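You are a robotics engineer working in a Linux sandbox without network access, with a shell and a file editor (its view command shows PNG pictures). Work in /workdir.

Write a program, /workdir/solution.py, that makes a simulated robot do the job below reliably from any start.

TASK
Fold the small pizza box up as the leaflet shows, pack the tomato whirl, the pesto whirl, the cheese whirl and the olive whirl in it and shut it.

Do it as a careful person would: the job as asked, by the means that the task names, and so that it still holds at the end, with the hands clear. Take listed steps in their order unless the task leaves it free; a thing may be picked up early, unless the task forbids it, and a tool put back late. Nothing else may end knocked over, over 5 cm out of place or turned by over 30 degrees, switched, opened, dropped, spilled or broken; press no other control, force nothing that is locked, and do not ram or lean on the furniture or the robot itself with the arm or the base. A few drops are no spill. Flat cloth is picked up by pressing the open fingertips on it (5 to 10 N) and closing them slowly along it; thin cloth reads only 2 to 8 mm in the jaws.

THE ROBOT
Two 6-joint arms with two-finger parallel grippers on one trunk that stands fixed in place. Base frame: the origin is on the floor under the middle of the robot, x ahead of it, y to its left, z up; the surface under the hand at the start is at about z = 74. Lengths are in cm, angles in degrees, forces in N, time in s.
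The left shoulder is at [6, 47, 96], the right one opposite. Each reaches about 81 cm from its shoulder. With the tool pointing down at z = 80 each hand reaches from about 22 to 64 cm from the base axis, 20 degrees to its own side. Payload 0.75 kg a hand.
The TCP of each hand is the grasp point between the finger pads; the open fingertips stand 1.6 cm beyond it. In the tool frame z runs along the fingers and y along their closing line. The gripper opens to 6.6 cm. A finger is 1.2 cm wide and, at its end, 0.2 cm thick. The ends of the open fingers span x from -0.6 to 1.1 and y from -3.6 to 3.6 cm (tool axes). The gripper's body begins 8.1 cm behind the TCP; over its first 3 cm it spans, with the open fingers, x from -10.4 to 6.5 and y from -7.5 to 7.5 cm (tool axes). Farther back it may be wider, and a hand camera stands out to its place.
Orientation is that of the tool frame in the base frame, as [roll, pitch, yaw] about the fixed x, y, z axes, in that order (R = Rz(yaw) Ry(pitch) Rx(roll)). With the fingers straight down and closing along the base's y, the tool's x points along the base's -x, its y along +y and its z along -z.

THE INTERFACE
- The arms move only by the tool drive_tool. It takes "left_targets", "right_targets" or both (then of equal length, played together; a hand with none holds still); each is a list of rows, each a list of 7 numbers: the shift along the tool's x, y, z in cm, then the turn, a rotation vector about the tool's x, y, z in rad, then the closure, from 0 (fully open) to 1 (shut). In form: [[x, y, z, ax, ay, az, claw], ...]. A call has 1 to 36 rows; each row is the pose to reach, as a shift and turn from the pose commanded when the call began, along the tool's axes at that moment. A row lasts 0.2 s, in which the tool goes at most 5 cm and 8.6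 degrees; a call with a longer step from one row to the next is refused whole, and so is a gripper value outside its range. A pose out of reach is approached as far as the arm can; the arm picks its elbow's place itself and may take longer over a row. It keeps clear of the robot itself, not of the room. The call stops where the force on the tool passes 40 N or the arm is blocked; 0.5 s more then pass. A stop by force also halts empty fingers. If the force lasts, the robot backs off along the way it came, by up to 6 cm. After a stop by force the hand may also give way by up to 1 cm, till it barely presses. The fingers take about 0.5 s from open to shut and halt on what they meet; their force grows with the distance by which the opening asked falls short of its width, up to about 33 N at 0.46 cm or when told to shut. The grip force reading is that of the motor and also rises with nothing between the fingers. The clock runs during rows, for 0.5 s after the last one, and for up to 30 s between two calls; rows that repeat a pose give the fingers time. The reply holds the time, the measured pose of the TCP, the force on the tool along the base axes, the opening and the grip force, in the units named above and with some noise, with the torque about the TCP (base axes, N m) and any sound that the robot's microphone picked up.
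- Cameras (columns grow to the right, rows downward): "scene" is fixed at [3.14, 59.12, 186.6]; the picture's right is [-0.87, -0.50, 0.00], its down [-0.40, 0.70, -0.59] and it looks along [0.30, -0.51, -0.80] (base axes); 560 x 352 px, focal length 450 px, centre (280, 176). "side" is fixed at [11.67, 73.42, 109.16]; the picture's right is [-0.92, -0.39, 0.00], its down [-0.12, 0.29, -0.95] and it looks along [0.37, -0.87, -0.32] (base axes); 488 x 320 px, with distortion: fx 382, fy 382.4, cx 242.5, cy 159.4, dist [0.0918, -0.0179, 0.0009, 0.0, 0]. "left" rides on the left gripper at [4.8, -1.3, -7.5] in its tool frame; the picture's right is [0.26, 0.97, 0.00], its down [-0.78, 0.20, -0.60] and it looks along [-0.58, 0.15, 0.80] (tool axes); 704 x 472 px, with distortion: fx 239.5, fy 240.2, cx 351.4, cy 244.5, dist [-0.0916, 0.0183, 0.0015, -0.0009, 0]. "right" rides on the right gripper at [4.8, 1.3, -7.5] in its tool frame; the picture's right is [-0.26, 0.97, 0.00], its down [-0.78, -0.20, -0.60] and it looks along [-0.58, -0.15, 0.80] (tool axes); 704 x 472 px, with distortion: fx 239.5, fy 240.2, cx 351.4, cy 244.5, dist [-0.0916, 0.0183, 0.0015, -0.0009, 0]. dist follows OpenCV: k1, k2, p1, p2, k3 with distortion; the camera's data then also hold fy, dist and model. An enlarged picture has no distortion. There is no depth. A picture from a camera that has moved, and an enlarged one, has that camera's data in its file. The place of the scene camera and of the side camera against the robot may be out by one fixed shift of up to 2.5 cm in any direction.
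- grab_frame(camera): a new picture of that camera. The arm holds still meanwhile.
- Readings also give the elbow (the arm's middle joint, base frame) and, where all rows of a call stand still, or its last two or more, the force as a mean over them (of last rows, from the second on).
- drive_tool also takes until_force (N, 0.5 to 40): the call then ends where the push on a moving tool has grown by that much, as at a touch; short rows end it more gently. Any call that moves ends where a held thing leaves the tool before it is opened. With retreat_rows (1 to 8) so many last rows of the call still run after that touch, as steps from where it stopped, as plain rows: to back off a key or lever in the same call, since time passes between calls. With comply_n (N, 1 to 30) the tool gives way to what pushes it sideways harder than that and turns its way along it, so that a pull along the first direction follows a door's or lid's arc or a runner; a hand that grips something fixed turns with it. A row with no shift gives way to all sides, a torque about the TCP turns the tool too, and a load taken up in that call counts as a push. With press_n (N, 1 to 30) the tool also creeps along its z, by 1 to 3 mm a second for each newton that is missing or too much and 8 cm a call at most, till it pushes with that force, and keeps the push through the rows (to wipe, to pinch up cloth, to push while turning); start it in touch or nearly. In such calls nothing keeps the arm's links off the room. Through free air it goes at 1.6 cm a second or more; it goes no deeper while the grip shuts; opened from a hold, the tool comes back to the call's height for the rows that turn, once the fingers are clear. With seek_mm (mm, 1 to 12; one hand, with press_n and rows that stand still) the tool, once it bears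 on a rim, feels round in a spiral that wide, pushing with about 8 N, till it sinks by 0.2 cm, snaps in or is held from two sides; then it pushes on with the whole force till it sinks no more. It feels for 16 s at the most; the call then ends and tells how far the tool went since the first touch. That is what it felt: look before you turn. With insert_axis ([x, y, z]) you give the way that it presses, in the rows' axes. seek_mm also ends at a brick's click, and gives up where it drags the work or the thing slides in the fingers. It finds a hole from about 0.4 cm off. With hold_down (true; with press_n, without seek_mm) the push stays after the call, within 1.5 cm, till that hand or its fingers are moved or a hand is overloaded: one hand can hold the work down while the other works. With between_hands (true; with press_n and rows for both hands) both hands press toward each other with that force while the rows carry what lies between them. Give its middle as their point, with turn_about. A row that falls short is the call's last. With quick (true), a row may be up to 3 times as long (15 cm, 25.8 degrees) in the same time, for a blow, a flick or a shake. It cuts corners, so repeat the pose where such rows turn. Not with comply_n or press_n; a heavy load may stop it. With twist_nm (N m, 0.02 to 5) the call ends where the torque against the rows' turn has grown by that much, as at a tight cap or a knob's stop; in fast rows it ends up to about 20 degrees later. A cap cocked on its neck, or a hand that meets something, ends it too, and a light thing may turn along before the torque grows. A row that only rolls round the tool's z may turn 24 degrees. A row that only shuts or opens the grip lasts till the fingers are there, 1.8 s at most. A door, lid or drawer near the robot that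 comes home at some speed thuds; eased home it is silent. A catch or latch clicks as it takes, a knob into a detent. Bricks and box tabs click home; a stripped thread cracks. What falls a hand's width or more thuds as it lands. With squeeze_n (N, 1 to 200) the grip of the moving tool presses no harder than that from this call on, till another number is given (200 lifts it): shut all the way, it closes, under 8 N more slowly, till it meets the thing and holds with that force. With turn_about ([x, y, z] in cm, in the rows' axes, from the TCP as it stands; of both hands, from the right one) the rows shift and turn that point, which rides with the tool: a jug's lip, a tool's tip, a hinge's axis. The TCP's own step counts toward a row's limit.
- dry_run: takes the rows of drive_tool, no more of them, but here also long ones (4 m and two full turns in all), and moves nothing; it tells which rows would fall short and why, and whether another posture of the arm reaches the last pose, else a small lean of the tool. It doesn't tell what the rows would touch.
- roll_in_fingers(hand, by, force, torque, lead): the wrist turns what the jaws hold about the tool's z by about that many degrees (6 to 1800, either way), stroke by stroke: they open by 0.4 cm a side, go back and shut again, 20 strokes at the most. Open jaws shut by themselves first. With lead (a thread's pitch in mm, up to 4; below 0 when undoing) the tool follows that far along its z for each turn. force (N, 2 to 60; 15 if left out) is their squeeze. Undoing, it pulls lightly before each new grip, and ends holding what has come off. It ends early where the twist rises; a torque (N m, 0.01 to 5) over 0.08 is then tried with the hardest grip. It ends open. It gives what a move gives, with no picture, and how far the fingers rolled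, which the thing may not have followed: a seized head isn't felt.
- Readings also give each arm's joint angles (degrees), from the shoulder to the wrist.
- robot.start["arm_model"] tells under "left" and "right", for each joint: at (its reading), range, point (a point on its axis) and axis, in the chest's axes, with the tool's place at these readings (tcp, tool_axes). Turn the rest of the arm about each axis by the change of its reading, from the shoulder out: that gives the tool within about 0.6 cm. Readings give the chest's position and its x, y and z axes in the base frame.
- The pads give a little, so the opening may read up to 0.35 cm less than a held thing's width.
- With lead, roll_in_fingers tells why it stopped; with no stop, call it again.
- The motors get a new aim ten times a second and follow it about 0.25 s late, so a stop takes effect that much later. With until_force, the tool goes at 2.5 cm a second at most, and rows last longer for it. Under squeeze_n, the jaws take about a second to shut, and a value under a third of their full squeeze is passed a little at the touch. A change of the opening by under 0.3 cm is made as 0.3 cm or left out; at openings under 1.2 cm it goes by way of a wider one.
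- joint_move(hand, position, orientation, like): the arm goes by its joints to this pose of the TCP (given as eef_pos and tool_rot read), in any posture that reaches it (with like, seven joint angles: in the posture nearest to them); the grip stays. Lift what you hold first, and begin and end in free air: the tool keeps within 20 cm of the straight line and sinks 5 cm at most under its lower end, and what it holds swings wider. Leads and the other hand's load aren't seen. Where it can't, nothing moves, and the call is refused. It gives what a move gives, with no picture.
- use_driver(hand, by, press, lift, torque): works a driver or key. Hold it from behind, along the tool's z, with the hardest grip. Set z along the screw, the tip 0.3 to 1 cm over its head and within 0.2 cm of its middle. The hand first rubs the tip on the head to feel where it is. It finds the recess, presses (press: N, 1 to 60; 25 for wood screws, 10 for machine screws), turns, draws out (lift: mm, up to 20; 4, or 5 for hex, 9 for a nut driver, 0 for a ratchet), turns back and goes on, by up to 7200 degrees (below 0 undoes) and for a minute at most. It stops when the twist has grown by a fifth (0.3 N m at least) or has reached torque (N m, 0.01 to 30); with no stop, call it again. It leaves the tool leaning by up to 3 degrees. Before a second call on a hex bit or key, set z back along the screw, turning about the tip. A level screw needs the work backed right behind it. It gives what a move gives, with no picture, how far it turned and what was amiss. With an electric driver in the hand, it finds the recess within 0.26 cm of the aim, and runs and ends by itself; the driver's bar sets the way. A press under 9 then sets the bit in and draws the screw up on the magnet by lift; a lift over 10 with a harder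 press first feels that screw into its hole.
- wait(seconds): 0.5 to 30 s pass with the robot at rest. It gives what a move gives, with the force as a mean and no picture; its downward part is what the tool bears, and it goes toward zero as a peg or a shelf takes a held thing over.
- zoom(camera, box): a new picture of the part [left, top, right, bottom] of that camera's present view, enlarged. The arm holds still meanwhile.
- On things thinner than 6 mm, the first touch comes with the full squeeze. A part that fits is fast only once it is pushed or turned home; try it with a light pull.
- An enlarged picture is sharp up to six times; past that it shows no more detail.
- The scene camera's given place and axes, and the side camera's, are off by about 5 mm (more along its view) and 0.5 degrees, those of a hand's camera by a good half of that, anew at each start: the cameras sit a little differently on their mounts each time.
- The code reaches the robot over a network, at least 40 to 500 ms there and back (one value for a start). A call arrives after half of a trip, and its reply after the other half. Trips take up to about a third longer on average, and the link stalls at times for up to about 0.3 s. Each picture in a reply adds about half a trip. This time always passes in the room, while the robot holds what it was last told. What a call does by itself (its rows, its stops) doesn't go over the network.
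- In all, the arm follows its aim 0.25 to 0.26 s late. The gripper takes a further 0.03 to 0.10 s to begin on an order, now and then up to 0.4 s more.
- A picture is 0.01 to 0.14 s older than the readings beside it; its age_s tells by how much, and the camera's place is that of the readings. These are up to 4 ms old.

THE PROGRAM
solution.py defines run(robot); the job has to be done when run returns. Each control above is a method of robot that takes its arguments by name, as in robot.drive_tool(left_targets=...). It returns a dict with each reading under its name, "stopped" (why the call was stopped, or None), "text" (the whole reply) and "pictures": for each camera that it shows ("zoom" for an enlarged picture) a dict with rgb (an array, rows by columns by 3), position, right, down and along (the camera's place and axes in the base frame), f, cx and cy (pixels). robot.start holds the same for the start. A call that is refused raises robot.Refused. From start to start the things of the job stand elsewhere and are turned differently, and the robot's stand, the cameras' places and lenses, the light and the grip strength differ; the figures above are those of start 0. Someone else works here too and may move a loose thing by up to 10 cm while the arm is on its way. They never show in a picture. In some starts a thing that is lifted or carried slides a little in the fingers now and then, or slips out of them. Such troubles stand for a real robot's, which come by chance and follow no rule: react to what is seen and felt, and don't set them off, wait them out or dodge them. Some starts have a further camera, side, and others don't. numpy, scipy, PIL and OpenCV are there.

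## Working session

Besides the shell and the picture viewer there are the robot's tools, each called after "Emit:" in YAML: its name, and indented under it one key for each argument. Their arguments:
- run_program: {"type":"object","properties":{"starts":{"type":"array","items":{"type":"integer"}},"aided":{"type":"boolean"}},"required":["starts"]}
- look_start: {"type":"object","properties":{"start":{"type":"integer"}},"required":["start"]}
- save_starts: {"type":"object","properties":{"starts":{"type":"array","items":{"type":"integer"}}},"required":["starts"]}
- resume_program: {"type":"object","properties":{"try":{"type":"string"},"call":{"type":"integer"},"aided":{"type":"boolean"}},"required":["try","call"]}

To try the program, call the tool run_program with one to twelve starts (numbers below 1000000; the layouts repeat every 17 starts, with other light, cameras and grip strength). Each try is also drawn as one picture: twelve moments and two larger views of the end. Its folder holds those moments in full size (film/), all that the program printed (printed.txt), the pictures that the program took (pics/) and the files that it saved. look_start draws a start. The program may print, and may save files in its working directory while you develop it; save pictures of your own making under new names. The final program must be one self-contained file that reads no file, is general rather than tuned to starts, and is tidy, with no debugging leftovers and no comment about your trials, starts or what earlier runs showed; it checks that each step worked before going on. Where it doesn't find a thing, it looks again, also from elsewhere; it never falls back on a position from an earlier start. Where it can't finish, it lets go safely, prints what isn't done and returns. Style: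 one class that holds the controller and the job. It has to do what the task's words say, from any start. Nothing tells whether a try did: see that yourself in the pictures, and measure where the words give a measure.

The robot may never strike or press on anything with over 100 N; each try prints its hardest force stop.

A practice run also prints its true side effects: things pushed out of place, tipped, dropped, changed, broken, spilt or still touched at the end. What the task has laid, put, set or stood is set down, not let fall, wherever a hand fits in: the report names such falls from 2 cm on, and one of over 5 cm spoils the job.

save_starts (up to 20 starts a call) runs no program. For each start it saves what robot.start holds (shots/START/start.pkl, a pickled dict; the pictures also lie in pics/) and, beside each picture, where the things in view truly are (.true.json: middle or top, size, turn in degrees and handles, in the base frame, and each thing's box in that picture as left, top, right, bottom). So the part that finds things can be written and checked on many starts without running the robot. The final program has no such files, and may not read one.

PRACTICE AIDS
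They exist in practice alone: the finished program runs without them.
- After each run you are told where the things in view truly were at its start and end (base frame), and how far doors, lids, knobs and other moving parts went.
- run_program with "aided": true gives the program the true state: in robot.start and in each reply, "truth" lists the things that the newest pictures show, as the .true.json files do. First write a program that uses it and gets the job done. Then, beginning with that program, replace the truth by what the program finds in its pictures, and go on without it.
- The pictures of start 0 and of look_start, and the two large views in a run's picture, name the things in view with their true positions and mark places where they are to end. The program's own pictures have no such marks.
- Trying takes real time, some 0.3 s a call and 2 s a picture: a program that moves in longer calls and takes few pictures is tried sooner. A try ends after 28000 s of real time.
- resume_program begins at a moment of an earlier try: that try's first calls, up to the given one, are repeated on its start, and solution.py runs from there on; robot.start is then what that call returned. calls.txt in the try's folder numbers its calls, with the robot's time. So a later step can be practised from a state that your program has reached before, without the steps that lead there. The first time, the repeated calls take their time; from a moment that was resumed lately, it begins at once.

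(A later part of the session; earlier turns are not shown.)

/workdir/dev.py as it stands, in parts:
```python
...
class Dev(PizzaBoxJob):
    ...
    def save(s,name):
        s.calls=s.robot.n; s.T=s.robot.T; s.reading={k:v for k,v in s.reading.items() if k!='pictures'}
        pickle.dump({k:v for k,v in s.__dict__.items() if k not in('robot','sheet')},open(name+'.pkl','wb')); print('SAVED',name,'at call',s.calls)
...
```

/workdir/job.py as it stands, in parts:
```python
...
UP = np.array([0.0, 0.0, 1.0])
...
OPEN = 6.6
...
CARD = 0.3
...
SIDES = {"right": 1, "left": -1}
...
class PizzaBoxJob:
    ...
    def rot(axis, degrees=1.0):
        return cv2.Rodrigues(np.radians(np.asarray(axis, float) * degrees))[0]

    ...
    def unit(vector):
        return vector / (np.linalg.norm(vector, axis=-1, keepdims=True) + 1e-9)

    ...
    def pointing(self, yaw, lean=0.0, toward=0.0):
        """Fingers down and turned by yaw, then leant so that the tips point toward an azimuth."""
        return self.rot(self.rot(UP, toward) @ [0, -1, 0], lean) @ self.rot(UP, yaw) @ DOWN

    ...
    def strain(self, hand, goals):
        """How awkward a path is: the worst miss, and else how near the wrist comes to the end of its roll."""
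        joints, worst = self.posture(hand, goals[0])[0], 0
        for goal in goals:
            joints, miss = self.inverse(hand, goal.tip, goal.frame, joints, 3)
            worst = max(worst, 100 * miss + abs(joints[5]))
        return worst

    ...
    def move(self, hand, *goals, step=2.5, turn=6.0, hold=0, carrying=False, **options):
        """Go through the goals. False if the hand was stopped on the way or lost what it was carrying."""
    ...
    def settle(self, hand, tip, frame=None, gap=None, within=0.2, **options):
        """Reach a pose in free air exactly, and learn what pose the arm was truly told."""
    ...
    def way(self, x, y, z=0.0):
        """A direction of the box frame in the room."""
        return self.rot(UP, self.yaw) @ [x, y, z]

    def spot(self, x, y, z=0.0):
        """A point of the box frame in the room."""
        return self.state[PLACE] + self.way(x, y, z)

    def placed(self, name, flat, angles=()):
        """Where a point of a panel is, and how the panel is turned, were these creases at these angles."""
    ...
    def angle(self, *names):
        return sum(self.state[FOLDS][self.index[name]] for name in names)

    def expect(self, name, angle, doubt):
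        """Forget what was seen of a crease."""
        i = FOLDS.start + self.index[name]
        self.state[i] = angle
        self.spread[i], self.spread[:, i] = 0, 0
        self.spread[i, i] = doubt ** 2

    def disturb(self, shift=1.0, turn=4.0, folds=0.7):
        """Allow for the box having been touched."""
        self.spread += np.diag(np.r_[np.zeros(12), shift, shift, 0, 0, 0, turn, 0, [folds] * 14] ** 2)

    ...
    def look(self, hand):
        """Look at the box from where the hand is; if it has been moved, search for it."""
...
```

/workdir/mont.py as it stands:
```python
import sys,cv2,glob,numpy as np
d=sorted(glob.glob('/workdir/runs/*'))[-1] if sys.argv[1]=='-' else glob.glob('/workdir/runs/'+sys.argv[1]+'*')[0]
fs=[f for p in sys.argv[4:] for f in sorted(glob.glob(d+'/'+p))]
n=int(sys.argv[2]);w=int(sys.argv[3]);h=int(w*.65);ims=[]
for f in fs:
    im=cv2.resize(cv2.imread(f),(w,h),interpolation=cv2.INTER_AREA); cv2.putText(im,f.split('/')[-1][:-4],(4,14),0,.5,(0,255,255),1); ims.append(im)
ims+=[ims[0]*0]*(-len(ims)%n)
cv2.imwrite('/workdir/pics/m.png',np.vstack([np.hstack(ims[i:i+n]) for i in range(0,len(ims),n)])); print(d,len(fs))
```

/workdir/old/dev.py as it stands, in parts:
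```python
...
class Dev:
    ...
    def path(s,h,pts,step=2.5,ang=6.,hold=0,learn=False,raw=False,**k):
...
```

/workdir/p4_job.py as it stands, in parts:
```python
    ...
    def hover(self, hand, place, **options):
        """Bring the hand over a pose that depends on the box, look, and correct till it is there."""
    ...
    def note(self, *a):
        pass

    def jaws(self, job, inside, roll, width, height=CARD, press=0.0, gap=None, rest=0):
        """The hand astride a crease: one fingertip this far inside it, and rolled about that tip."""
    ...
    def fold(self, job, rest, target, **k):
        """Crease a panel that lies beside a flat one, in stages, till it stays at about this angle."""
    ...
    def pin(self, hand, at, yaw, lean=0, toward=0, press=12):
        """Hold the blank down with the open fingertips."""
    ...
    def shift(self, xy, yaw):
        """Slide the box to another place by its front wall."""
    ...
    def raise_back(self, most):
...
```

```bash
cd /workdir && cat p4_job.py p9_tail.py dev.py build.sh lg lg2; cat solution.py | tail -60
```

```text
    # ------------------------------------------------------------------ handling

    def facing(self, hand):
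        """The tool's yaw at which the jaws close across the box and the camera faces its front or lid."""
        return self.yaw + (90 if hand == "left" else -90)

    def hover(self, hand, place, **options):
        """Bring the hand over a pose that depends on the box, look, and correct till it is there."""
        for _ in range(4):
            goal = place()
            if not self.settle(hand, goal.tip, goal.frame, goal.gap, within=0.6, **options):
                raise Stuck(f"the {hand} hand is blocked")
            if not self.look(hand):
                raise Stuck("the box isn't to be seen")
            if np.linalg.norm(place().tip - self.pose(hand)[0]) < 1.5:
                return

    def drag(self, hand, xy, yaw, at=(0, 0), force=10):
        for _ in range(4):
            self.hover(hand, lambda: self.goal(self.spot(*at, 8), self.pointing(self.facing(hand)), OPEN))
            shift, turn = np.r_[xy - self.state[PLACE][:2], 0], self.wrap(yaw - self.yaw)
            if np.linalg.norm(shift) < 1.8 and abs(turn) < 6:
                return
            frame = self.pointing(self.facing(hand))
            self.settle(hand, self.spot(*at, 1.2), frame)
            start = self.spot(*at, CARD)
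            self.move(hand, self.goal(start), self.goal(push=-force * UP), step=0.5)
            self.state[PLACE] += shift
            self.state[TURN.stop - 1] += turn
            self.move(hand, self.goal(self.spot(*at, CARD), self.pointing(self.facing(hand)), push=-force * UP), step=0.7, turn=3)
            self.note('drag', hand)
            self.move(hand, self.goal(), self.goal(self.spot(*at, 8)))
            self.disturb(0.5 + 0.2 * np.linalg.norm(shift), 3 + 0.3 * abs(turn))

    def note(self, *a):
        pass

    def jaws(self, job, inside, roll, width, height=CARD, press=0.0, gap=None, rest=0):
        """The hand astride a crease: one fingertip this far inside it, and rolled about that tip."""
        inward = -self.way(*self.outward[self.index[job.panel]])
        toward = np.degrees(np.arctan2(inward[1], inward[0]))
        across = -inward * np.cos(np.radians(roll)) + UP * np.sin(np.radians(roll))
        tip = self.spot(*job.at, height) + inside * inward + width / 2 * across
        return self.goal(tip, self.pointing(toward + 90 * job.outer, -roll, toward), width if gap is None else gap,
                         -press * UP, -job.outer * width / 2 * (roll > -4), rest)

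    def span(self, job, inside, angle, roll):
        """The opening at which the outer finger touches the panel."""
        angle, roll, radius = np.radians(angle), np.radians(roll), np.linspace(0, job.width, 60)
        x = -radius * np.cos(angle) - CARD / 2 * np.sin(angle) - inside
        z = radius * np.sin(angle) - CARD / 2 * (1 + np.cos(angle))
        across, up = z * np.sin(roll) - x * np.cos(roll), x * np.sin(roll) + z * np.cos(roll)
        return across[up >= 0].max() if (up >= 0).any() else across[-1]

    def prise(self, job, most, press=14):
        """Raise a flat or low panel: pinch its edge against a fingertip on its neighbour and roll the hand."""
        hand, angle = job.hand, np.radians(self.angle(*job.creases))
        edge, rise = job.width * np.cos(angle), max(job.width * np.sin(angle) - CARD / 2, 0)
        inside, flat = OPEN - edge, rise < 0.8
        if flat:
            above = self.jaws(job, inside - 0.6, -7, OPEN, 1.8)
            inside, roll = inside + 0.6, 3
            landing = [self.jaws(job, inside - 1.2, -7, OPEN, 0.8, 3, rest=1), self.jaws(job, inside, -7, OPEN, 0.8, 2, rest=1),
                       self.jaws(job, inside, -4.5, OPEN, 0.5, press)]
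            pinch = [self.jaws(job, inside, tilt, OPEN, max(CARD, -0.115 * tilt), press, gap)
                     for tilt, gap in zip(np.linspace(-4.5, roll, 12), np.linspace(OPEN, OPEN - 1.3, 12))]
        else:
            above, roll = self.jaws(job, inside - 0.5, 0, OPEN, 1.6), 0
            landing = [self.jaws(job, inside - 0.5, 0, OPEN, 0.6), self.jaws(job, inside, 0, OPEN, 0.6),
                       self.jaws(job, inside, 0, OPEN, press=1, rest=1), self.jaws(job, inside, 0, OPEN, press=press)]
            pinch = [self.jaws(job, inside, 0, OPEN, press=press, gap=OPEN - 2, rest=3)]
        self.settle(hand, above.tip, above.frame)
        held = self.move(hand, *landing, step=0.4, turn=2)
        self.note('down', hand, job)
        held = held and self.move(hand, *pinch, hold=2, squeeze_n=8)
        self.note('shut', hand, job)
        width, reached = self.opening(hand), 0
        inside, reach = inside - (OPEN - width) / 2, width - edge
        held = held and (width > OPEN - 1.2 or not flat)
        self.arms[hand].gap = width - 0.5
        for rolls in np.linspace(roll, most, 7)[1:].reshape(3, 2) if held else ():
            goals = []
            for roll in rolls:
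                along = min(rise + reach * np.sin(np.radians(roll)), job.width)
                width = np.sqrt(job.width ** 2 - along ** 2) + reach * np.cos(np.radians(roll))
                goals.append(self.jaws(job, inside, roll, width, press=press, gap=width - 0.5))
            reached = roll + np.degrees(np.arcsin(along / job.width))
            held = self.move(hand, *goals, turn=3, carrying=True)
            self.note('roll', hand, job)
            if not held or (flat and self.opening(hand) < width - 0.45):
                break
        self.let_go(job, inside, roll)
        return reached

    def let_go(self, job, inside, roll):
        """Open the jaws about the inner fingertip, so that the panel springs back freely, and lift the hand."""
        self.arms[job.hand].gap = self.opening(job.hand)
        for press in (10, 2, 0):
            if self.move(job.hand, self.jaws(job, inside, 0.6 * roll, OPEN, press=press),
                         self.jaws(job, inside, 0.3 * roll, OPEN, press=0.4 * press), self.jaws(job, inside, 0.1 * roll, OPEN, 0.8),
                         self.jaws(job, inside, 0, OPEN, 7), step=1.5, turn=4, squeeze_n=200):
                return
        raise Stuck(f"the {job.hand} hand is caught")

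    def bend(self, job, target, most=40, press=(12, 18)):
        """Fold a steep panel over: one fingertip holds its neighbour down while the other closes on it."""
        hand, angle = job.hand, self.angle(*job.creases)
        inside = min(OPEN - job.width * np.cos(np.radians(angle)) - 0.6, job.width + 0.3)
        above = self.jaws(job, inside, 0, OPEN, 1.5)
        self.settle(hand, above.tip, above.frame)
        self.move(hand, self.jaws(job, inside, 0, OPEN, press=1, rest=2), self.jaws(job, inside, 0, OPEN, press=press[0]), step=0.5)
        self.note('down', hand, job)
        goals = []
        for bent in np.linspace(angle, target, 16):
            roll = np.clip(0.8 * (bent - max(angle, 65)), 0, most)
            goals.append(self.jaws(job, inside, roll, self.span(job, inside, bent, roll), press=np.interp(bent, (80, 130), press)))
        for k in range(0, 16, 4):
            done = self.move(hand, *goals[k:k + 4], turn=4, squeeze_n=200)
            self.note('bend', hand, job)
            if not done:
                break
        self.let_go(job, inside, roll)

    def fold(self, job, rest, target, **k):
        """Crease a panel that lies beside a flat one, in stages, till it stays at about this angle."""
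        for _ in range(12):
            self.hover(job.hand, lambda: self.jaws(job, 1.5, 0, OPEN, 9))
            angle = self.angle(*job.creases)
            if angle >= rest:
                return
            if job.home and np.linalg.norm(self.state[PLACE][:2] - job.home) > 3:
                self.drag("left", job.home, 180)
                continue
            if angle < 50:
                reached = self.prise(job, 41 if angle < 12 else 32 if angle < 22 else 46)
            else:
                reached = min(target, 135 if angle < 58 else 180)
                self.bend(job, reached, **k)
            for crease in job.creases:
                self.expect(crease, (max(0.6 * reached - 8 * len(job.creases), angle) + angle) / 2 / len(job.creases), 15)
            self.disturb()
        raise Stuck(f"the {job.panel} doesn't stay up")

    def pin(self, hand, at, yaw, lean=0, toward=0, press=12):
        """Hold the blank down with the open fingertips."""
        def frame():
            return self.pointing(self.yaw + yaw, lean, self.yaw + toward)
        self.hover(hand, lambda: self.goal(self.spot(*at, 10), frame(), OPEN))
        self.settle(hand, self.spot(*at, 1.5), frame())
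        self.move(hand, self.goal(self.spot(*at, CARD), push=-UP, rest=2), self.goal(push=-press * UP), step=0.5)
        self.note('pin', hand)

    def fork(self, side, end, flip, angle, gap, lift=0.0):
        """The jaws round an ear from above, with the ear at this angle."""
        sign, name = SIDES[side], f"{side} {'back' if end > 0 else 'front'} ear"
        point, turn = self.placed(name, (sign * (10.6 + lift), end * 12.6), {name: angle})
        along, across = -sign * turn[:, 0], flip * turn[:, 2]
        return self.goal(point, np.c_[np.cross(across, along), across, along], gap)

    def fold_ear(self, hand, side, end, target=146):
        name = f"{side} {'back' if end > 0 else 'front'} ear"
        flip = min((1, -1), key=lambda flip: self.strain(hand, [self.fork(side, end, flip, angle, 0) for angle in (0, 50, 100, 150)]))
        self.hover(hand, lambda: self.fork(side, end, flip, self.angle(name), OPEN, 8))
        first = self.angle(name)
        goal = self.fork(side, end, flip, first, 3, 4)
        self.settle(hand, goal.tip, goal.frame, goal.gap)
        self.move(hand, self.fork(side, end, flip, first, 3), self.fork(side, end, flip, first, 0.6), step=1, hold=3)
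        self.note('fork', hand)
        goals = [self.fork(side, end, flip, angle, 0.6) for angle in np.linspace(first, target, 18)]
        for k in range(0, 18, 3):
            self.move(hand, *goals[k:k + 3], hold=1)
            self.note('ear', hand)
        rest = 0.6 * (target - 12)
        self.move(hand, *[self.fork(side, end, flip, angle, 0.6) for angle in np.linspace(target, rest, 8)],
                  self.fork(side, end, flip, rest, 2.5), self.goal(rest=2), self.fork(side, end, flip, rest, 2.5, 8))
        self.expect(name, rest, 20)
        self.disturb(0.3, 1, 3)
    def lift(self, hand, height=10):
        tip, frame = self.pose(hand)
        self.move(hand, self.goal(), self.goal(tip + height * UP))

    def outer_tip(self, job, inside, height, roll, width=OPEN, push=(0, 0), rest=0):
        """The hand astride a crease, placed by its outer fingertip, which pushes inward and down."""
        goal = self.jaws(job, inside + width * np.cos(np.radians(roll)), roll, width,
                         height - width * np.sin(np.radians(roll)), rest=rest)
        goal.finger = job.outer * width / 2
        goal.push = -push[0] * self.way(*self.outward[self.index[job.panel]]) - push[1] * UP
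        return goal

    def strip_edge(self):
        """How far inside the front crease and how high the free edge of the inner wall is."""
        edge = (self.placed("inner", (0, -19.5))[0] - self.spot(0, -8.65)) @ self.rot(UP, self.yaw)
        return edge[1], edge[2]

    def curl_front(self, job):
        """Lift the flat strip's edge off the table with a fingertip that bears hard on it."""
        hand = job.hand
        above = self.outer_tip(job, -11.7, 1.2, -6)
        self.settle(hand, above.tip, above.frame)
        goals = [self.outer_tip(job, -11.7, 0, -6, push=(0, 3), rest=1), self.outer_tip(job, -10.85, 0, -6, push=(14, 2), rest=1)]
        for angle in np.radians(np.linspace(5, 50, 8)):
            slant = max(angle - 0.25, 0)
            goals.append(self.outer_tip(job, -5.5 - 5.35 * np.cos(angle), 5.35 * np.sin(angle), -6,
                                        push=(15 * np.cos(slant), 15 * np.sin(slant))))
        for k in range(0,10,2):
            self.move(hand, *goals[k:k+2], step=0.4)
            self.note('curl', hand)
        self.move(hand, self.outer_tip(job, -11.7, 3.5, -6), self.outer_tip(job, -11.7, 8, -6))
        for name in ("top", "inner"):
            self.expect(name, 7, 8)
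        self.disturb()

    def raise_front(self, job):
        """Take the strip's raised edge up on the outer finger's pad."""
        hand, (inside, height) = job.hand, self.strip_edge()
        low = max(height - 1.5, 0.1)
        above = self.outer_tip(job, inside - 1, height + 1, -10)
        self.settle(hand, above.tip, above.frame)
        path = [(inside - 1, low), (inside + 0.9, low), (-9.3, 2), (-8.2, 4), (-6.5, 5.6), (-4.5, 6.8), (-2.5, 7.6), (-0.5, 7.8), (1, 7.5)]
        for point in path:
            self.move(hand, self.outer_tip(job, *point, -10), step=0.6)
            self.note('up', hand)
        self.snap('top',self.spot(0,-10,5),9)
        self.move(hand, self.outer_tip(job, -4, 9, -10), self.outer_tip(job, -8, 10, -10), self.outer_tip(job, -9, 14, -10))
        for name, angle in (("front", 35), ("top", 15), ("inner", 15)):
            self.expect(name, angle, 15)
        self.disturb()

    def astride(self, job, inner, outer, push=(0, 0), rest=0):
        """The hand with its two fingertips at these places, each given as (inside the crease, height)."""
        inward, up = np.subtract(inner, outer)
        goal = self.outer_tip(job, *outer, -np.degrees(np.arctan2(up, inward)), np.hypot(inward, up), push, rest)
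        goal.finger = 0
        return goal

    def roll_front(self, job):
        """Push the inner wall over with one finger, prop the front wall with the other, and pinch them together."""
        hand = job.hand
        above = self.astride(job, (-8.5, 9), (-11.7, 5.8))
        self.settle(hand, above.tip, above.frame, above.gap)
        path = [((-8, 4.7), (-11.2, 1.5), 0), ((-5.2, 5.3), (-7, 1.2), 0), ((-3.7, 6.3), (-5.3, 2), 0), ((-1.1, 7.5), (-3.1, 3), 0),
                ((1.2, 9.3), (-1.3, 3.7), 0), ((1.8, 8.8), (-0.9, 3.7), 0), ((2.5, 7.4), (-0.9, 3.6), 4), ((2.8, 6.3), (-0.9, 3.5), 8), 
                ((2.8, 5.2), (-0.9, 3.4), 10), ((2.8, 6), (-0.9, 3.4), 5), ((3, 5.4), (-0.7, 3.4), 8), ((3.2, 6), (-0.4, 3.4), 5), 
                ((3.4, 5.3), (-0.2, 3.4), 8), ((3.4, 4.3), (-0.2, 3.2), 10), ((2.9, 3.2), (-0.2, 2.8), 8), 
                ((2.2, 2.3), (-0.2, 2.2), 5), ((1.5, 1.8), (-0.2, 1.8), 3), ((1.1, 1.6), (-0.15, 1.6), 3)]
        for k, (inner, outer, press) in enumerate(path):
            ok = self.move(hand, self.astride(job, inner, outer, (0, press)), step=0.6, turn=3)
            self.note('over', hand)
            if k in (): self.snap(f'o{k:02d}', self.spot(0, -8, 4), 8)
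            if not ok:
                return

    def on_strip(self, reach, front, top, inner):
        """A place on the outside of the inner wall, as (inside the front crease, height), at these angles."""
        point, turn = self.placed("inner", (0, -14.5 - reach), {"front": front, "top": top, "inner": inner})
        return ((point - CARD / 2 * turn[:, 2] - self.spot(0, -8.65)) @ self.rot(UP, self.yaw))[1:]

    def crease_top(self, job):
        """Bend the strip at its upper crease, pushing toward the lower one so that this stays as it is."""
        hand, first = job.hand, np.array([self.angle(name) for name in ("front", "top", "inner")])
        start = self.on_strip(2, *first)
        above = self.outer_tip(job, start[0] - 1.5, start[1] + 3, -25)
        self.settle(hand, above.tip, above.frame)
        self.move(hand, self.outer_tip(job, start[0] - 1, start[1], -25))
        for part in np.linspace(0, 1, 7):
            point = self.on_strip(2, *(first + part * ([12, 97, 27] - first)))
            self.move(hand, self.outer_tip(job, *point, -25, push=min(1, 2 * part) * 10 * self.unit(point * [-1, 1])), step=0.4)
            self.note('top', hand)
        self.move(hand, self.outer_tip(job, start[0] - 1, start[1], -25), self.outer_tip(job, start[0] - 1.5, start[1] + 4, -25))
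        self.note('free', hand)

    def hold_front(self, gap, height=2.5):
        """The left hand's jaws round the finished front wall."""
        return self.goal(self.spot(0, -8.28, height), self.pointing(self.yaw), gap)

    def shift(self, xy, yaw):
        """Slide the box to another place by its front wall."""
        self.hover("left", lambda: self.hold_front(OPEN, 12))
        goal = self.hold_front(3.5, 6.5)
        self.settle("left", goal.tip, goal.frame, goal.gap)
        self.move("left", self.hold_front(3.5), self.hold_front(0.6), hold=3)
        self.note('hold', 'left')
        start, turn, goals = self.state[PLACE].copy(), self.wrap(yaw - self.yaw), []
        for _ in range(6):
            self.state[PLACE] += np.r_[xy - start[:2], 0] / 6
            self.state[TURN.stop - 1] += turn / 6
            goals.append(self.hold_front(0.6))
        self.move("left", *goals, step=1, turn=3, hold=2)
        self.note('moved', 'left')
        self.move("left", self.hold_front(3.5), self.goal(rest=2), self.hold_front(OPEN, 12))
        self.disturb(0.5, 3)

    def by_wing(self, back, lid, gap, above=0.0):
        """The right hand's jaws on the outer corner of the right wing, with the lid this far up."""
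        point = self.placed("right wing", (10.6, 26.3), {"back": back, "lid": lid, "right wing": 90})[0]
        return self.goal(point + above * UP, self.pointing(self.yaw + 90 * self.wing_turn), gap)

    def raise_back(self, most):
        self.wing_turn = -1
        self.hover("right", lambda: self.by_wing(0, 0, OPEN, 8))
        goal = self.by_wing(0, 0, 3.5, 3)
        self.settle("right", goal.tip, goal.frame, goal.gap)
        self.move("right", self.by_wing(0, 0, 3.5), self.by_wing(0, 0, 0), hold=4, squeeze_n=10)
        self.note('wing', 'right')
        for back in np.linspace(0, most, 7)[1:]:
            self.move("right", self.by_wing(back - most / 12, 0, 0), self.by_wing(back, 0, 0), step=1.5)
            self.note('back', 'right')
        rest = 0.6 * (most - 12)
        self.move("right", *[self.by_wing(back, 0, 0) for back in np.linspace(most, rest, 5)], self.by_wing(rest, 0, 3),
                  self.goal(rest=2), self.by_wing(rest, 0, 3, 6), squeeze_n=200)
        self.note('free', 'right')
        self.expect("back", rest, 10)
        self.expect("lid", 2, 5)

def run(robot):
    PizzaBoxJob(robot).run()
import os,sys,pickle,time,traceback
os.environ.setdefault('OPENBLAS_NUM_THREADS','1')
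from job import *
np.set_printoptions(suppress=True,precision=2,linewidth=220)
NM={'front wall':'front','wall top':'top','inner wall':'inner','back wall':'back','lid flap':'flap','right lid wing':'right wing','left lid wing':'left wing'}
def short(n): return ''.join(w[0] for w in n.split()) if ' ' in n else n[:2]
class Link:
    def __init__(s,r,n=0): s.r=r; s.start=r.start; s.n=n; s.T={}; s.fresh={}; s.note(r.start); s.Refused=r.Refused
    def note(s,o):
        s.fresh={}
        for t in o.get('truth',[]):
            n=t['name'].replace('small pizza box','').strip(); s.fresh[NM.get(n,n) or 'box']=t
        s.T.update(s.fresh)
    def __getattr__(s,k):
        f=getattr(s.r,k)
        def g(**a):
            o=f(**a); s.n+=1; s.note(o)
            ex=[l[:170] for l in o['text'].split('\n') if not l.startswith(('left_','right_','time_s','chest','left joints','right joints','stops so far'))]
            if ex and k=='drive_tool': print('   !!',s.n,[e[:110] for e in ex])
            return o
        return g
class Dev(PizzaBoxJob):
    def __init__(s,robot,state=None):
        if not isinstance(robot,Off): sys.stdout=open('log.txt','w',buffering=1)
        if state:
            s.__dict__.update(pickle.load(open(state if state[0]=='/' else '/workdir/runs/'+state,'rb'))); s.robot=Link(robot,s.calls); s.robot.T={**s.T,**s.robot.T}; s.build_blank()
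            for a in s.arms.values(): a.gain=getattr(a,'gain',.9)
        else: super().__init__(Link(robot))
        s.dump=True
    def save(s,name):
        s.calls=s.robot.n; s.T=s.robot.T; s.reading={k:v for k,v in s.reading.items() if k!='pictures'}
        pickle.dump({k:v for k,v in s.__dict__.items() if k not in('robot','sheet')},open(name+'.pkl','wb')); print('SAVED',name,'at call',s.calls)
    def tr(s,fresh=False):
        T=s.robot.fresh if fresh else s.robot.T; b=T.get('box')
        return (f"{b['centre'][0]},{b['centre'][1]},{b['yaw']%360:.0f} {b['tilt'] or ''} " if b else '')+' '.join(f"{short(n)}={t['now']:.0f}" for n,t in T.items() if 'now' in t and abs(t['now'])>1.5 and n in s.robot.fresh)
    def draw(s,view,state):
        im=view.rgb.copy(); e=s.edges(view,state,np.ones(15,bool),3)
        if e:
            for uv,l,f in zip(e.pixels,e.like.max(1),e.free):
                if f: cv2.circle(im,tuple(np.round(uv*8).astype(int)),10,(0,255,0) if l>.35 else (255,0,0),-1,cv2.LINE_AA,3)
        return im
    def fit(s,view,starts=()):
        pri=(s.state.copy(),s.spread.copy()); t=time.time(); ok=super().fit(view,starts); st,ev,am,su=s.last_fit; T=s.robot.fresh
        b=s.robot.T.get('box'); e=f"({st[12]-b['centre'][0]:.1f},{st[13]-b['centre'][1]:.1f},{s.wrap(st[17]-b['yaw']):.0f})" if b else ''
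        sd=np.sqrt(np.diag(s.spread))
        a=' '.join(f"{short(n)}={st[18+i]:.0f}"+(f"/{T[n]['now']:.0f}" if n in T else '')+(f"~{sd[18+i]:.0f}" if sd[18+i]>4 else '') for n,i in s.index.items() if i and(pri[1][18+i,18+i]>36 or(n in T and abs(T[n]['now']-st[18+i])>4)))
        print(f" {s.robot.n} look {view.hand[0]} {'ok' if ok else 'FAIL'} {ev:.0f}/{am:.0f} s{su:.0f} box {st[12]:.1f},{st[13]:.1f},{st[17]:.0f} err{e} {a}")
        if s.dump:
            cv2.imwrite(f'v{s.robot.n:03d}.jpg',s.draw(view,st)[:,:,::-1])
            pickle.dump((pri,starts,{k:v for k,v in s.reading.items() if k!='pictures'},view.hand,{h:a.mount for h,a in s.arms.items()},T),open(f'v{s.robot.n:03d}.pk','wb'))
        return ok
    def snap(s,name,p=None,r=10,cam='side'):
        if not hasattr(s,'cams'): s.cams={}
        if cam not in s.cams: s.cams[cam]={k:v for k,v in s.robot.grab_frame(camera=cam)['pictures'][cam].items()}
        c=s.cams[cam]; d=(s.spot(0,0,3) if p is None else p)-c['position']; z=d@c['along']; u=c['cx']+c['f']*(d@c['right'])/z; v=c['cy']+c['f']*(d@c['down'])/z; w=c['f']*r/z; H,W=c['rgb'].shape[:2]
        o=s.robot.zoom(camera=cam,box=[int(x) for x in np.clip([u-1.5*w,v-w,u+1.5*w,v+w],0,[W,H,W,H])]); cv2.imwrite(name+'.png',o['pictures']['zoom']['rgb'][:,:,::-1])
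def guard(f):
    def run(robot):
        try: f(robot)
        except Exception as e: print(''.join(l for l in traceback.format_exc().splitlines(True) if '^^' not in l and '~~' not in l)[-700:])
    return run
class Off:
    offline=1; Refused=Exception
    def __init__(s,n):
        import json
        s.start=pickle.load(open(f'/workdir/shots/{n}/start.pkl','rb')); s.start['truth']=[t for c in s.start['pictures'] for t in json.load(open(f'/workdir/shots/{n}/pics/000_{c}.true.json'))['things']]
def note(s,tag,h,job=None):
    tip,R=s.pose(h); a=s.arms[h]; aim=s.forward(h,a.aim+s.state[OFFSETS[h]])[0]; w=s.opening(h); B=s.rot(UP,s.yaw)
    print(f"   {s.robot.n} {tag} {h[0]} at {(tip-s.state[PLACE])@B} err {(tip-aim)@B} w {w}/{a.gap:.1f} gf {s.reading[h+'_grip_force']:.0f} F {np.round(s.reading[h+'_force']).astype(int)} | {s.tr()}")
Dev.note=note
cat /workdir/p0_head.py /workdir/p1_arm.py /workdir/p2_box.py /workdir/p3_see.py /workdir/p4_job.py /workdir/p9_tail.py > /workdir/job.py
#!/bin/sh
# show the log of the latest (or n-th last) run
d=$(ls -d /workdir/runs/*/ | tail -${1:-1} | head -1); echo $d; cut -c1-${2:-200} $d/log.txt
#!/bin/sh
./lg ${1:-1} 240 | sed 's/rs=89 //; s/ls=89 //; s/fr=\(89\|90\) *//; s/to=9[01] *//; s/in=\(8[89]\|90\) *//; s/[lr]fe=90 *//g; s/  */ /g; s/\[ /[/g'
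import sys
sys.path.insert(0,'/workdir')
from dev import *
def job_for(d,panel,at):
    job=SimpleNamespace(hand='right',panel=panel,creases=[panel],at=at,outer=1,width=4.3,home=None)
    job.outer=min((1,-1),key=lambda o:(setattr(job,'outer',o),d.strain('right',[d.jaws(job,2,r,OPEN) for r in (0,20,46)]))[1])
    print('outer',job.outer); return job
@guard
def run(robot):
    d=Dev(robot,'056_start7/leftwing.pkl')
    for side,k in (('left',-1),('right',1)):
        d.fold(job_for(d,side+' wing',(7.7*k,24)),84,166)
    d.save('wings')
    d.settle('right',np.array([32,-16,90.]))
    d.shift((37,9),180)
    d.pin('left',(0,2),90,30,90)
    d.save('pin')
    d.raise_back(92)
    d.look('right')
    d.save('back')
```

```bash
cd /workdir && python3 - <<'E'
import json
t=json.load(open('shots/7/pics/000_scene.true.json'))
print([k for k in t])
for x in t['things'][:40]:
    print({k:v for k,v in x.items() if k not in('box',)} if x['name'] in ('small pizza box','tomato whirl') or 'lid' in x['name'] else x['name'])
E
ls pics | head -80; ls runs | tail -3
```

```text
['time_s', 'things']
{'name': 'small pizza box', 'centre': [41.1, 7.8, 74.1], 'size': [16.3, 17.3, 0.3], 'yaw': -177.0, 'tilt': 0, 'foot_top_z': [74.0, 74.3]}
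{'name': 'tomato whirl', 'centre': [35.7, -35.6, 75.5], 'size': [5.2, 5.1, 2.2], 'yaw': -81.0, 'tilt': 0, 'foot_top_z': [74.4, 76.6]}
small pizza box inside
pesto whirl
cheese whirl
olive whirl
small pizza box right back ear
small pizza box right side
small pizza box back wall
{'name': 'small pizza box right lid wing', 'centre': [32.6, -14.9, 74.1], 'handles': [[31.1, -16.2, 74.1]], 'moves': 'turns', 'axis': [-0.05, 1.0, 0.0], 'pivot': [34.5, -14.5, 74.1], 'now': 0.0, 'shut_open': [90.0, 0.0]}
{'name': 'small pizza box lid', 'centre': [42.2, -14.1, 74.1], 'moves': 'turns', 'axis': [-1.0, -0.05, 0.0], 'pivot': [41.8, -5.9, 74.1], 'now': 0.0, 'shut_open': [90.0, 0.0]}
small pizza box right front ear
small pizza box left back ear
small pizza box front wall
small pizza box left side
small baking tray
g.png
g2.png
m.png
m1.png
o.png
top.png
055_start7
056_start7
057_start7
```

```bash
cd /workdir && python3 - <<'E'
s=open('p4_job.py').read()
s=s.replace('''    def lift(self, hand, height=10):''','''
    def round_corner(self, side, angle, flip, height=3.2):
        """One fingertip outside the side wall and the other behind its back ear, with the ear at this angle."""
        sign, sine, cosine = SIDES[side], np.sin(np.radians(angle)), np.cos(np.radians(angle))
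        room = np.interp(angle, (60, 130, 170), (1.1, 0.5, 0.15))
        anvil = self.spot(sign * (8.15 + room), np.interp(angle, (60, 150), (6.6, 4.2)), height)
        pusher = self.spot(sign * (8.15 - 4.1 * sine + room * cosine), 8.33 + 4.1 * cosine + room * sine, height)
        across = flip * self.unit(pusher - anvil)
        return self.goal((anvil + pusher) / 2, np.c_[np.cross(UP, across), across, -UP], min(np.linalg.norm(pusher - anvil), OPEN))

    def pinch_ear(self, hand, side):
        """Squeeze a back ear flat against its side wall, so that it stays square."""
        name = f"{side} back ear"
        flip = min((1, -1), key=lambda flip: self.strain(hand, [self.round_corner(side, angle, flip) for angle in (65, 170)]))
        self.hover(hand, lambda: self.round_corner(side, 62, flip, 12))
        first = max(self.angle(name) - 15, 55)
        goal = self.round_corner(side, first, flip, 6.5)
        self.settle(hand, goal.tip, goal.frame, goal.gap)
        self.move(hand, self.round_corner(side, first, flip), step=1)
        self.note('down', hand)
        goals = [self.round_corner(side, angle, flip) for angle in np.linspace(first, 178, 16)]
        for k in range(0, 16, 4):
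            self.move(hand, *goals[k:k + 4], hold=1)
            self.note('pinch', hand)
        self.move(hand, *goals[::-2], self.round_corner(side, first, flip), self.round_corner(side, first, flip, 12))
        self.note('free', hand)
        self.expect(name, 92, 10)
        self.disturb(0.5, 2)

    def lift(self, hand, height=10):''')
open('p4_job.py','w').write(s)
E
sh build.sh
cat > solution.py <<'E'
import sys
sys.path.insert(0,'/workdir')
from dev import *
@guard
def run(robot):
    d=Dev(robot,'055_start7/bears.pkl')
    for side in ('right','left'):
        d.pinch_ear('left',side)
    d.look('left')
    d.save('pinched')
E
cat runs/056_start7/solution.py
```

```text
import sys
sys.path.insert(0,'/workdir')
from dev import *
def job_for(d,panel,at):
    job=SimpleNamespace(hand='right',panel=panel,creases=[panel],at=at,outer=1,width=4.3,home=None)
    job.outer=min((1,-1),key=lambda o:(setattr(job,'outer',o),d.strain('right',[d.jaws(job,2,r,OPEN) for r in (0,20,46)]))[1])
    print('outer',job.outer); return job
@guard
def run(robot):
    d=Dev(robot,'055_start7/bears.pkl')
    d.shift((38,14),180)
    d.settle('left',np.array([38,32,92.]),d.pointing(0),OPEN)
    d.save('shifted')
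    d.fold(job_for(d,'flap',(0,30.05)),60,125)
    d.save('flap')
    for side,k in SIDES.items():
        d.fold(job_for(d,side+' wing',(7.7*k,24)),72,145)
        d.save(side+'wing')
```

Emit:
resume_program:
  try: "055_start7"
  call: 334
  aided: true

```text
start 7: the program ran to its end; ended at 715 s after 22 calls; force stops 0; side effects: none; picture: runs/058_start7/film.png
truly, at the start (base frame, cm): small pizza box middle [41.1, 7.8, 74.1], turned -177.0 degrees; tomato whirl middle [35.7, -35.6, 75.5], turned -81.0 degrees; small pizza box inside top [41.1, 7.7, 74.3], turned -177.0 degrees; pesto whirl middle [37.1, -44.1, 75.5], turned -11.0 degrees; cheese whirl middle [44.2, -34.2, 75.5], turned 59.0 degrees; olive whirl middle [45.6, -42.7, 75.5], turned 129.0 degrees; small pizza box right back ear middle [31.0, -3.9, 74.1], turned to 0.0 degrees (shut 90.0, open 0.0); small pizza box right side middle [30.4, 7.3, 74.1], turned to -0.0 degrees (shut 90.0, open 0.0); small pizza box back wall middle [41.7, -3.4, 74.1], turned to -0.0 degrees (shut 90.0, open 0.0); small pizza box right lid wing middle [32.6, -14.9, 74.1], turned to 0.0 degrees (shut 90.0, open 0.0); small pizza box lid middle [42.2, -14.1, 74.1], turned to 0.0 degrees (shut 90.0, open 0.0); small pizza box right front ear middle [29.8, 18.5, 74.1], turned to -0.0 degrees (shut 90.0, open 0.0); small pizza box left back ear middle [52.4, -2.8, 74.1], turned to 0.0 degrees (shut 90.0, open 0.0); small pizza box front wall middle [40.5, 19.0, 74.1], turned to -0.0 degrees (shut 90.0, open 0.0); small pizza box left side middle [51.8, 8.4, 74.1], turned to -0.0 degrees (shut 90.0, open 0.0); small baking tray middle [40.7, -39.2, 74.5], turned -81.0 degrees
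truly, at the end (base frame, cm): small pizza box middle [37.6, 23.3, 74.1], turned -178.0 degrees; tomato whirl middle [35.7, -35.6, 75.5], turned -81.0 degrees; small pizza box inside top [37.6, 23.1, 74.3], turned -178.0 degrees; pesto whirl middle [37.1, -44.1, 75.5], turned -11.0 degrees; cheese whirl middle [44.2, -34.2, 75.5], turned 59.0 degrees; olive whirl middle [45.6, -42.7, 75.5], turned 129.0 degrees; small pizza box left back ear middle [43.2, 15.3, 76.7], turned to 93.8 degrees (shut 90.0, open 0.0); small pizza box lid flap middle [38.5, -8.9, 74.2], turned to 0.3 degrees (shut 90.0, open 0.0); small pizza box back wall middle [37.9, 12.1, 74.1], turned to 0.0 degrees (shut 90.0, open 0.0); small pizza box left side middle [45.8, 23.5, 76.7], turned to 89.2 degrees (shut 90.0, open 0.0); small pizza box left lid wing middle [47.9, 1.3, 74.2], turned to 0.2 degrees (shut 90.0, open 0.0); small pizza box right back ear middle [32.5, 14.9, 76.7], turned to 91.2 degrees (shut 90.0, open 0.0); small pizza box lid middle [38.2, 1.4, 74.1], turned to -0.0 degrees (shut 90.0, open 0.0); small pizza box right lid wing middle [28.6, 0.8, 74.2], turned to 0.2 degrees (shut 90.0, open 0.0); small pizza box right side middle [29.4, 23.1, 76.7], turned to 89.3 degrees (shut 90.0, open 0.0); small pizza box wall top middle [37.4, 31.6, 79.3], turned to 89.7 degrees (shut 90.0, open 0.0)
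truly, parts that move: small pizza box right back ear turns from 90 (shut) to 0 (open) degrees: 0 at the start, 0 to 172 on the way, 91.2 at the end; small pizza box right side turns from 90 (shut) to 0 (open) degrees: -0 at the start, -0 to 89.3 on the way, 89.3 at the end; small pizza box back wall turns from 90 (shut) to 0 (open) degrees: -0 at the start, -0 to 0.2 on the way, 0 at the end; small pizza box right lid wing turns from 90 (shut) to 0 (open) degrees: 0 at the start, 0 to 0.3 on the way, 0.2 at the end; small pizza box lid turns from 90 (shut) to 0 (open) degrees: 0 at the start, 0 to 0 on the way, -0 at the end; small pizza box right front ear turns from 90 (shut) to 0 (open) degrees: -0 at the start, -0 to -0 on the way, -0 at the end; small pizza box left back ear turns from 90 (shut) to 0 (open) degrees: 0 at the start, 0 to 172 on the way, 93.8 at the end; small pizza box front wall turns from 90 (shut) to 0 (open) degrees: -0 at the start, -0 to 89.4 on the way, 89.4 at the end
```

```bash
cd /workdir && ./lg2
```

```text
/workdir/runs/058_start7/
 336 look l ok 64/112 s1 box 37.9,18.2,180 err(-0.1,0.1,0) 
 338 down l at [6.87 8.69 3.21] err [-0.14 -0. 0.01] w 6.3/6.3 gf 0 F [0 -4 5] | 38.0,18.1,180 rbe=80 lbe=81 
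 339 pinch l at [6.44 7.5 3.14] err [-0.1 -0.06 -0.06] w 6.0/6.0 gf 0 F [9 -13 -6] | 38.0,18.1,180 rbe=88 lbe=81 
 340 pinch l at [6.52 5.93 3.12] err [0.01 -0.05 -0.08] w 4.91/4.9 gf 0 F [7 -10 -6] | 38.0,19.0,179 rbe=107 lbe=81 
 341 pinch l at [6.96 4.58 3.17] err [-0.13 -0.06 -0.03] w 2.91/2.9 gf 1 F [10 -12 -6] | 38.5,20.2,177 rbe=124 lbe=81 
 342 pinch l at [8.12 4.32 3.17] err [0.04 0.1 -0.03] w 0.48/0.4 gf 16 F [5 -6 -1] | 38.2,20.4,178 rbe=172 lbe=81 
 343 free l at [7.02 8.69 12.02] err [0.01 0. 0.02] w 6.34/6.3 gf 0 F [-2 3 -7] | 38.4,20.7,177 rbe=92 lbe=80 
 345 look l ok 51/110 s26 box 38.0,20.2,177 err(-0.4,-0.5,0) rbe=92/92~10
 347 look l ok 50/105 s1 box 38.1,20.2,177 err(-0.3,-0.5,0) rbe=90/92
 350 down l at [-6.9 8.74 3.2 ] err [0.11 0.05 0. ] w 6.34/6.3 gf 0 F [4 -3 4] | 38.4,20.7,177 rbe=92 lbe=80 
 351 pinch l at [-6.57 7.59 2.94] err [-0.03 0.02 -0.26] w 6.04/6.0 gf 0 F [14 -15 -5] | 38.4,20.7,177 rbe=91 lbe=84 
 352 pinch l at [-6.52 5.98 3. ] err [-0.01 -0. -0.2 ] w 4.85/4.9 gf 0 F [10 -11 -4] | 38.4,21.5,177 rbe=91 lbe=106 
 353 pinch l at [-7.05 4.64 2.95] err [0.04 0. -0.25] w 2.86/2.9 gf 1 F [7 -6 -6] | 38.0,23.1,180 rbe=91 lbe=117 
 354 pinch l at [-8.1 4.19 3.23] err [-0.02 -0.03 0.04] w 0.4/0.4 gf 20 F [-6 5 3] | 38.2,23.5,179 1 rbe=91 lbe=172 
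 355 free l at [-6.93 8.84 11.7 ] err [0.08 0.15 -0.3 ] w 6.29/6.3 gf 0 F [-1 1 -7] | 37.6,23.3,182 rbe=91 lbe=94 
 356 look l ok 26/92 s23 box 37.5,22.0,182 err(-0.1,-1.3,-0) lbe=104/94
SAVED pinched at call 356
```

```bash
cd /workdir && python3 mont.py - 2 700 'runs/058_start7/v3[35]6.jpg'
```

```text
Traceback (most recent call last):
  File "/workdir/mont.py", line 7, in <module>
    ims+=[ims[0]*0]*(-len(ims)%n)
          ~~~^^^
IndexError: list index out of range
```

View /workdir/pics/m.png

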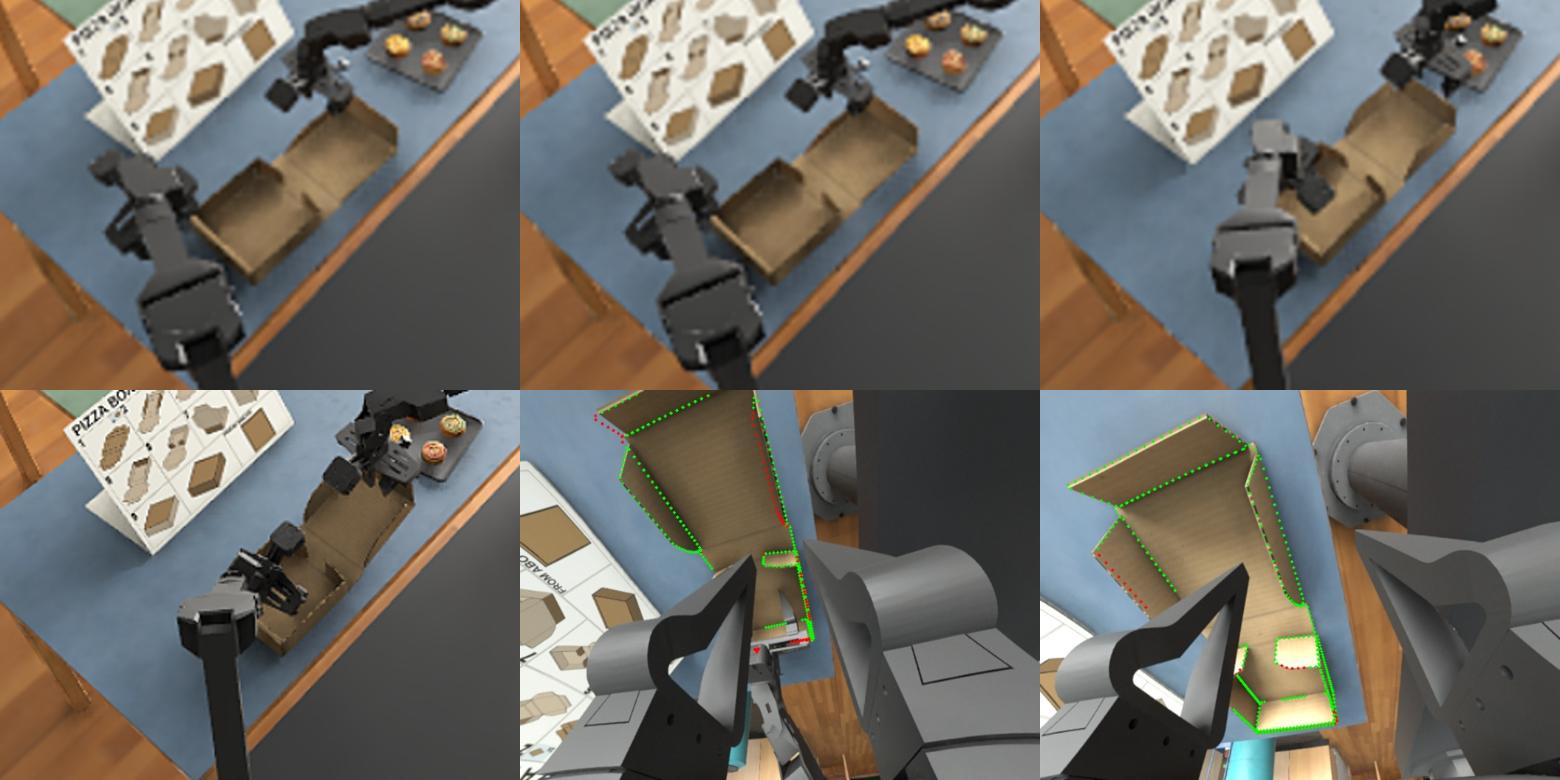

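```bash
cd /workdir && cat mont.py; ls runs/058_start7 | head -30
```

```text
import sys,cv2,glob,numpy as np
d=sorted(glob.glob('/workdir/runs/*'))[-1] if sys.argv[1]=='-' else glob.glob('/workdir/runs/'+sys.argv[1]+'*')[0]
fs=[f for p in sys.argv[4:] for f in sorted(glob.glob(d+'/'+p))]
n=int(sys.argv[2]);w=int(sys.argv[3]);h=int(w*.65);ims=[]
for f in fs:
    im=cv2.resize(cv2.imread(f),(w,h),interpolation=cv2.INTER_AREA); cv2.putText(im,f.split('/')[-1][:-4],(4,14),0,.5,(0,255,255),1); ims.append(im)
ims+=[ims[0]*0]*(-len(ims)%n)
cv2.imwrite('/workdir/pics/m.png',np.vstack([np.hstack(ims[i:i+n]) for i in range(0,len(ims),n)])); print(d,len(fs))
calls.txt
film
film.png
log.txt
pics
pinched.pkl
printed.txt
solution.py
v336.jpg
v336.pk
v345.jpg
v345.pk
v347.jpg
v347.pk
v356.jpg
v356.pk
```

```bash
cd /workdir && python3 mont.py - 2 640 'v3[35]6.jpg'
```

```text
/workdir/runs/058_start7 2
```

View /workdir/pics/m.png

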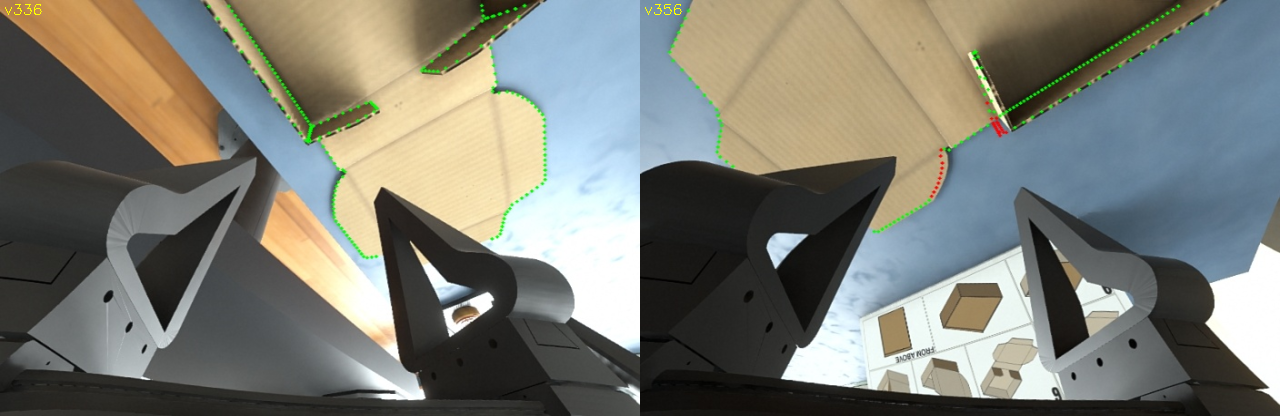

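```bash
cd /workdir
python3 - <<'E'
s=open('p4_job.py').read()
s=s.replace("room = np.interp(angle, (60, 130, 170), (1.1, 0.5, 0.15))","room = np.interp(angle, (60, 80, 105, 170), (1.1, 1.0, 0.25, 0.15))")
s=s.replace("""        self.expect(name, 92, 10)
        self.disturb(0.5, 2)""","""        self.expect(name, 92, 8)
        self.disturb(2, 4)""")
s+='''
    def behind(self, y, z, lean, push=(0, 0), rest=0):
        """The right hand's open jaws behind the lid, one above the other, placed by the upper fingertip."""
        job = SimpleNamespace(panel="back", at=(0, 8.65), outer=self.rear)
        goal = self.jaws(job, 8.65 - y, -lean, OPEN, z, rest=rest)
        goal.finger, goal.push = -job.outer * OPEN / 2, self.way(0, *push)
        return goal

    def on_lid(self, reach, back, lid, clear=0.0):
        """A place on the outside of the lid, as y and z in the box frame, at these angles."""
        point, turn = self.placed("lid", (0, 13.75 + reach), {"back": back, "lid": lid})
        return ((point - (CARD / 2 + clear) * turn[:, 2] - self.spot(0, 0)) @ self.rot(UP, self.yaw))[1:]

    def stand_lid(self):
        """Push the sloping lid up by its far edge till the back wall is upright."""
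        self.rear = min((1, -1), key=lambda o: (setattr(self, 'rear', o), self.strain('right', [self.behind(y, z, 50) for y, z in ((27, 9), (8, 19), (3, 7))]))[1])
        print('rear', self.rear)
        first, lid = self.angle("back"), self.angle("lid")
        def under(back, clear=0.0):
            slant = np.radians(max(60, back + lid))
            return self.behind(*(self.on_lid(16.3, back, lid, clear) - 2.5 * np.array([np.cos(slant), np.sin(slant)])), 55)
        edge = self.on_lid(16.3, first, lid)
        goal = self.behind(edge[0] + 3, edge[1] + 4, 55)
        self.settle("right", goal.tip, goal.frame, OPEN)
        self.move("right", self.behind(edge[0] + 2, edge[1] - 2, 55), under(first, 1))
        for back in np.linspace(first, 98, 6)[1:]:
            self.move("right", under(back - 6), under(back), step=1.5)
            self.note('back', 'right')
        return under
'''
open('p4_job.py','w').write(s)
E
sh build.sh
cat > solution.py <<'E'
import sys
sys.path.insert(0,'/workdir')
from dev import *
def job_for(d,panel,at):
    job=SimpleNamespace(hand='right',panel=panel,creases=[panel],at=at,outer=1,width=4.3,home=None)
    job.outer=min((1,-1),key=lambda o:(setattr(job,'outer',o),d.strain('right',[d.jaws(job,2,r,OPEN) for r in (0,20,46)]))[1])
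    print('outer',job.outer); return job
@guard
def run(robot):
    d=Dev(robot,'058_start7/pinched.pkl')
    d.disturb(2,4)
    d.shift((38,14),180)
    d.settle('left',np.array([38,32,92.]),d.pointing(0),OPEN)
    d.save('shifted')
    for side,k in SIDES.items():
        d.fold(job_for(d,side+' wing',(7.7*k,24)),84,166,most=30)
    d.save('wings')
    d.fold(job_for(d,'flap',(0,30.05)),60,135,most=30)
    d.save('flap')
    d.settle('right',np.array([32,-16,90.]))
    d.shift((37,9),180)
    d.pin('left',(0,2),90,30,90)
    d.save('pin')
    d.raise_back(65)
    d.look('right')
    d.save('back')
E
```

```text
(no output)
```

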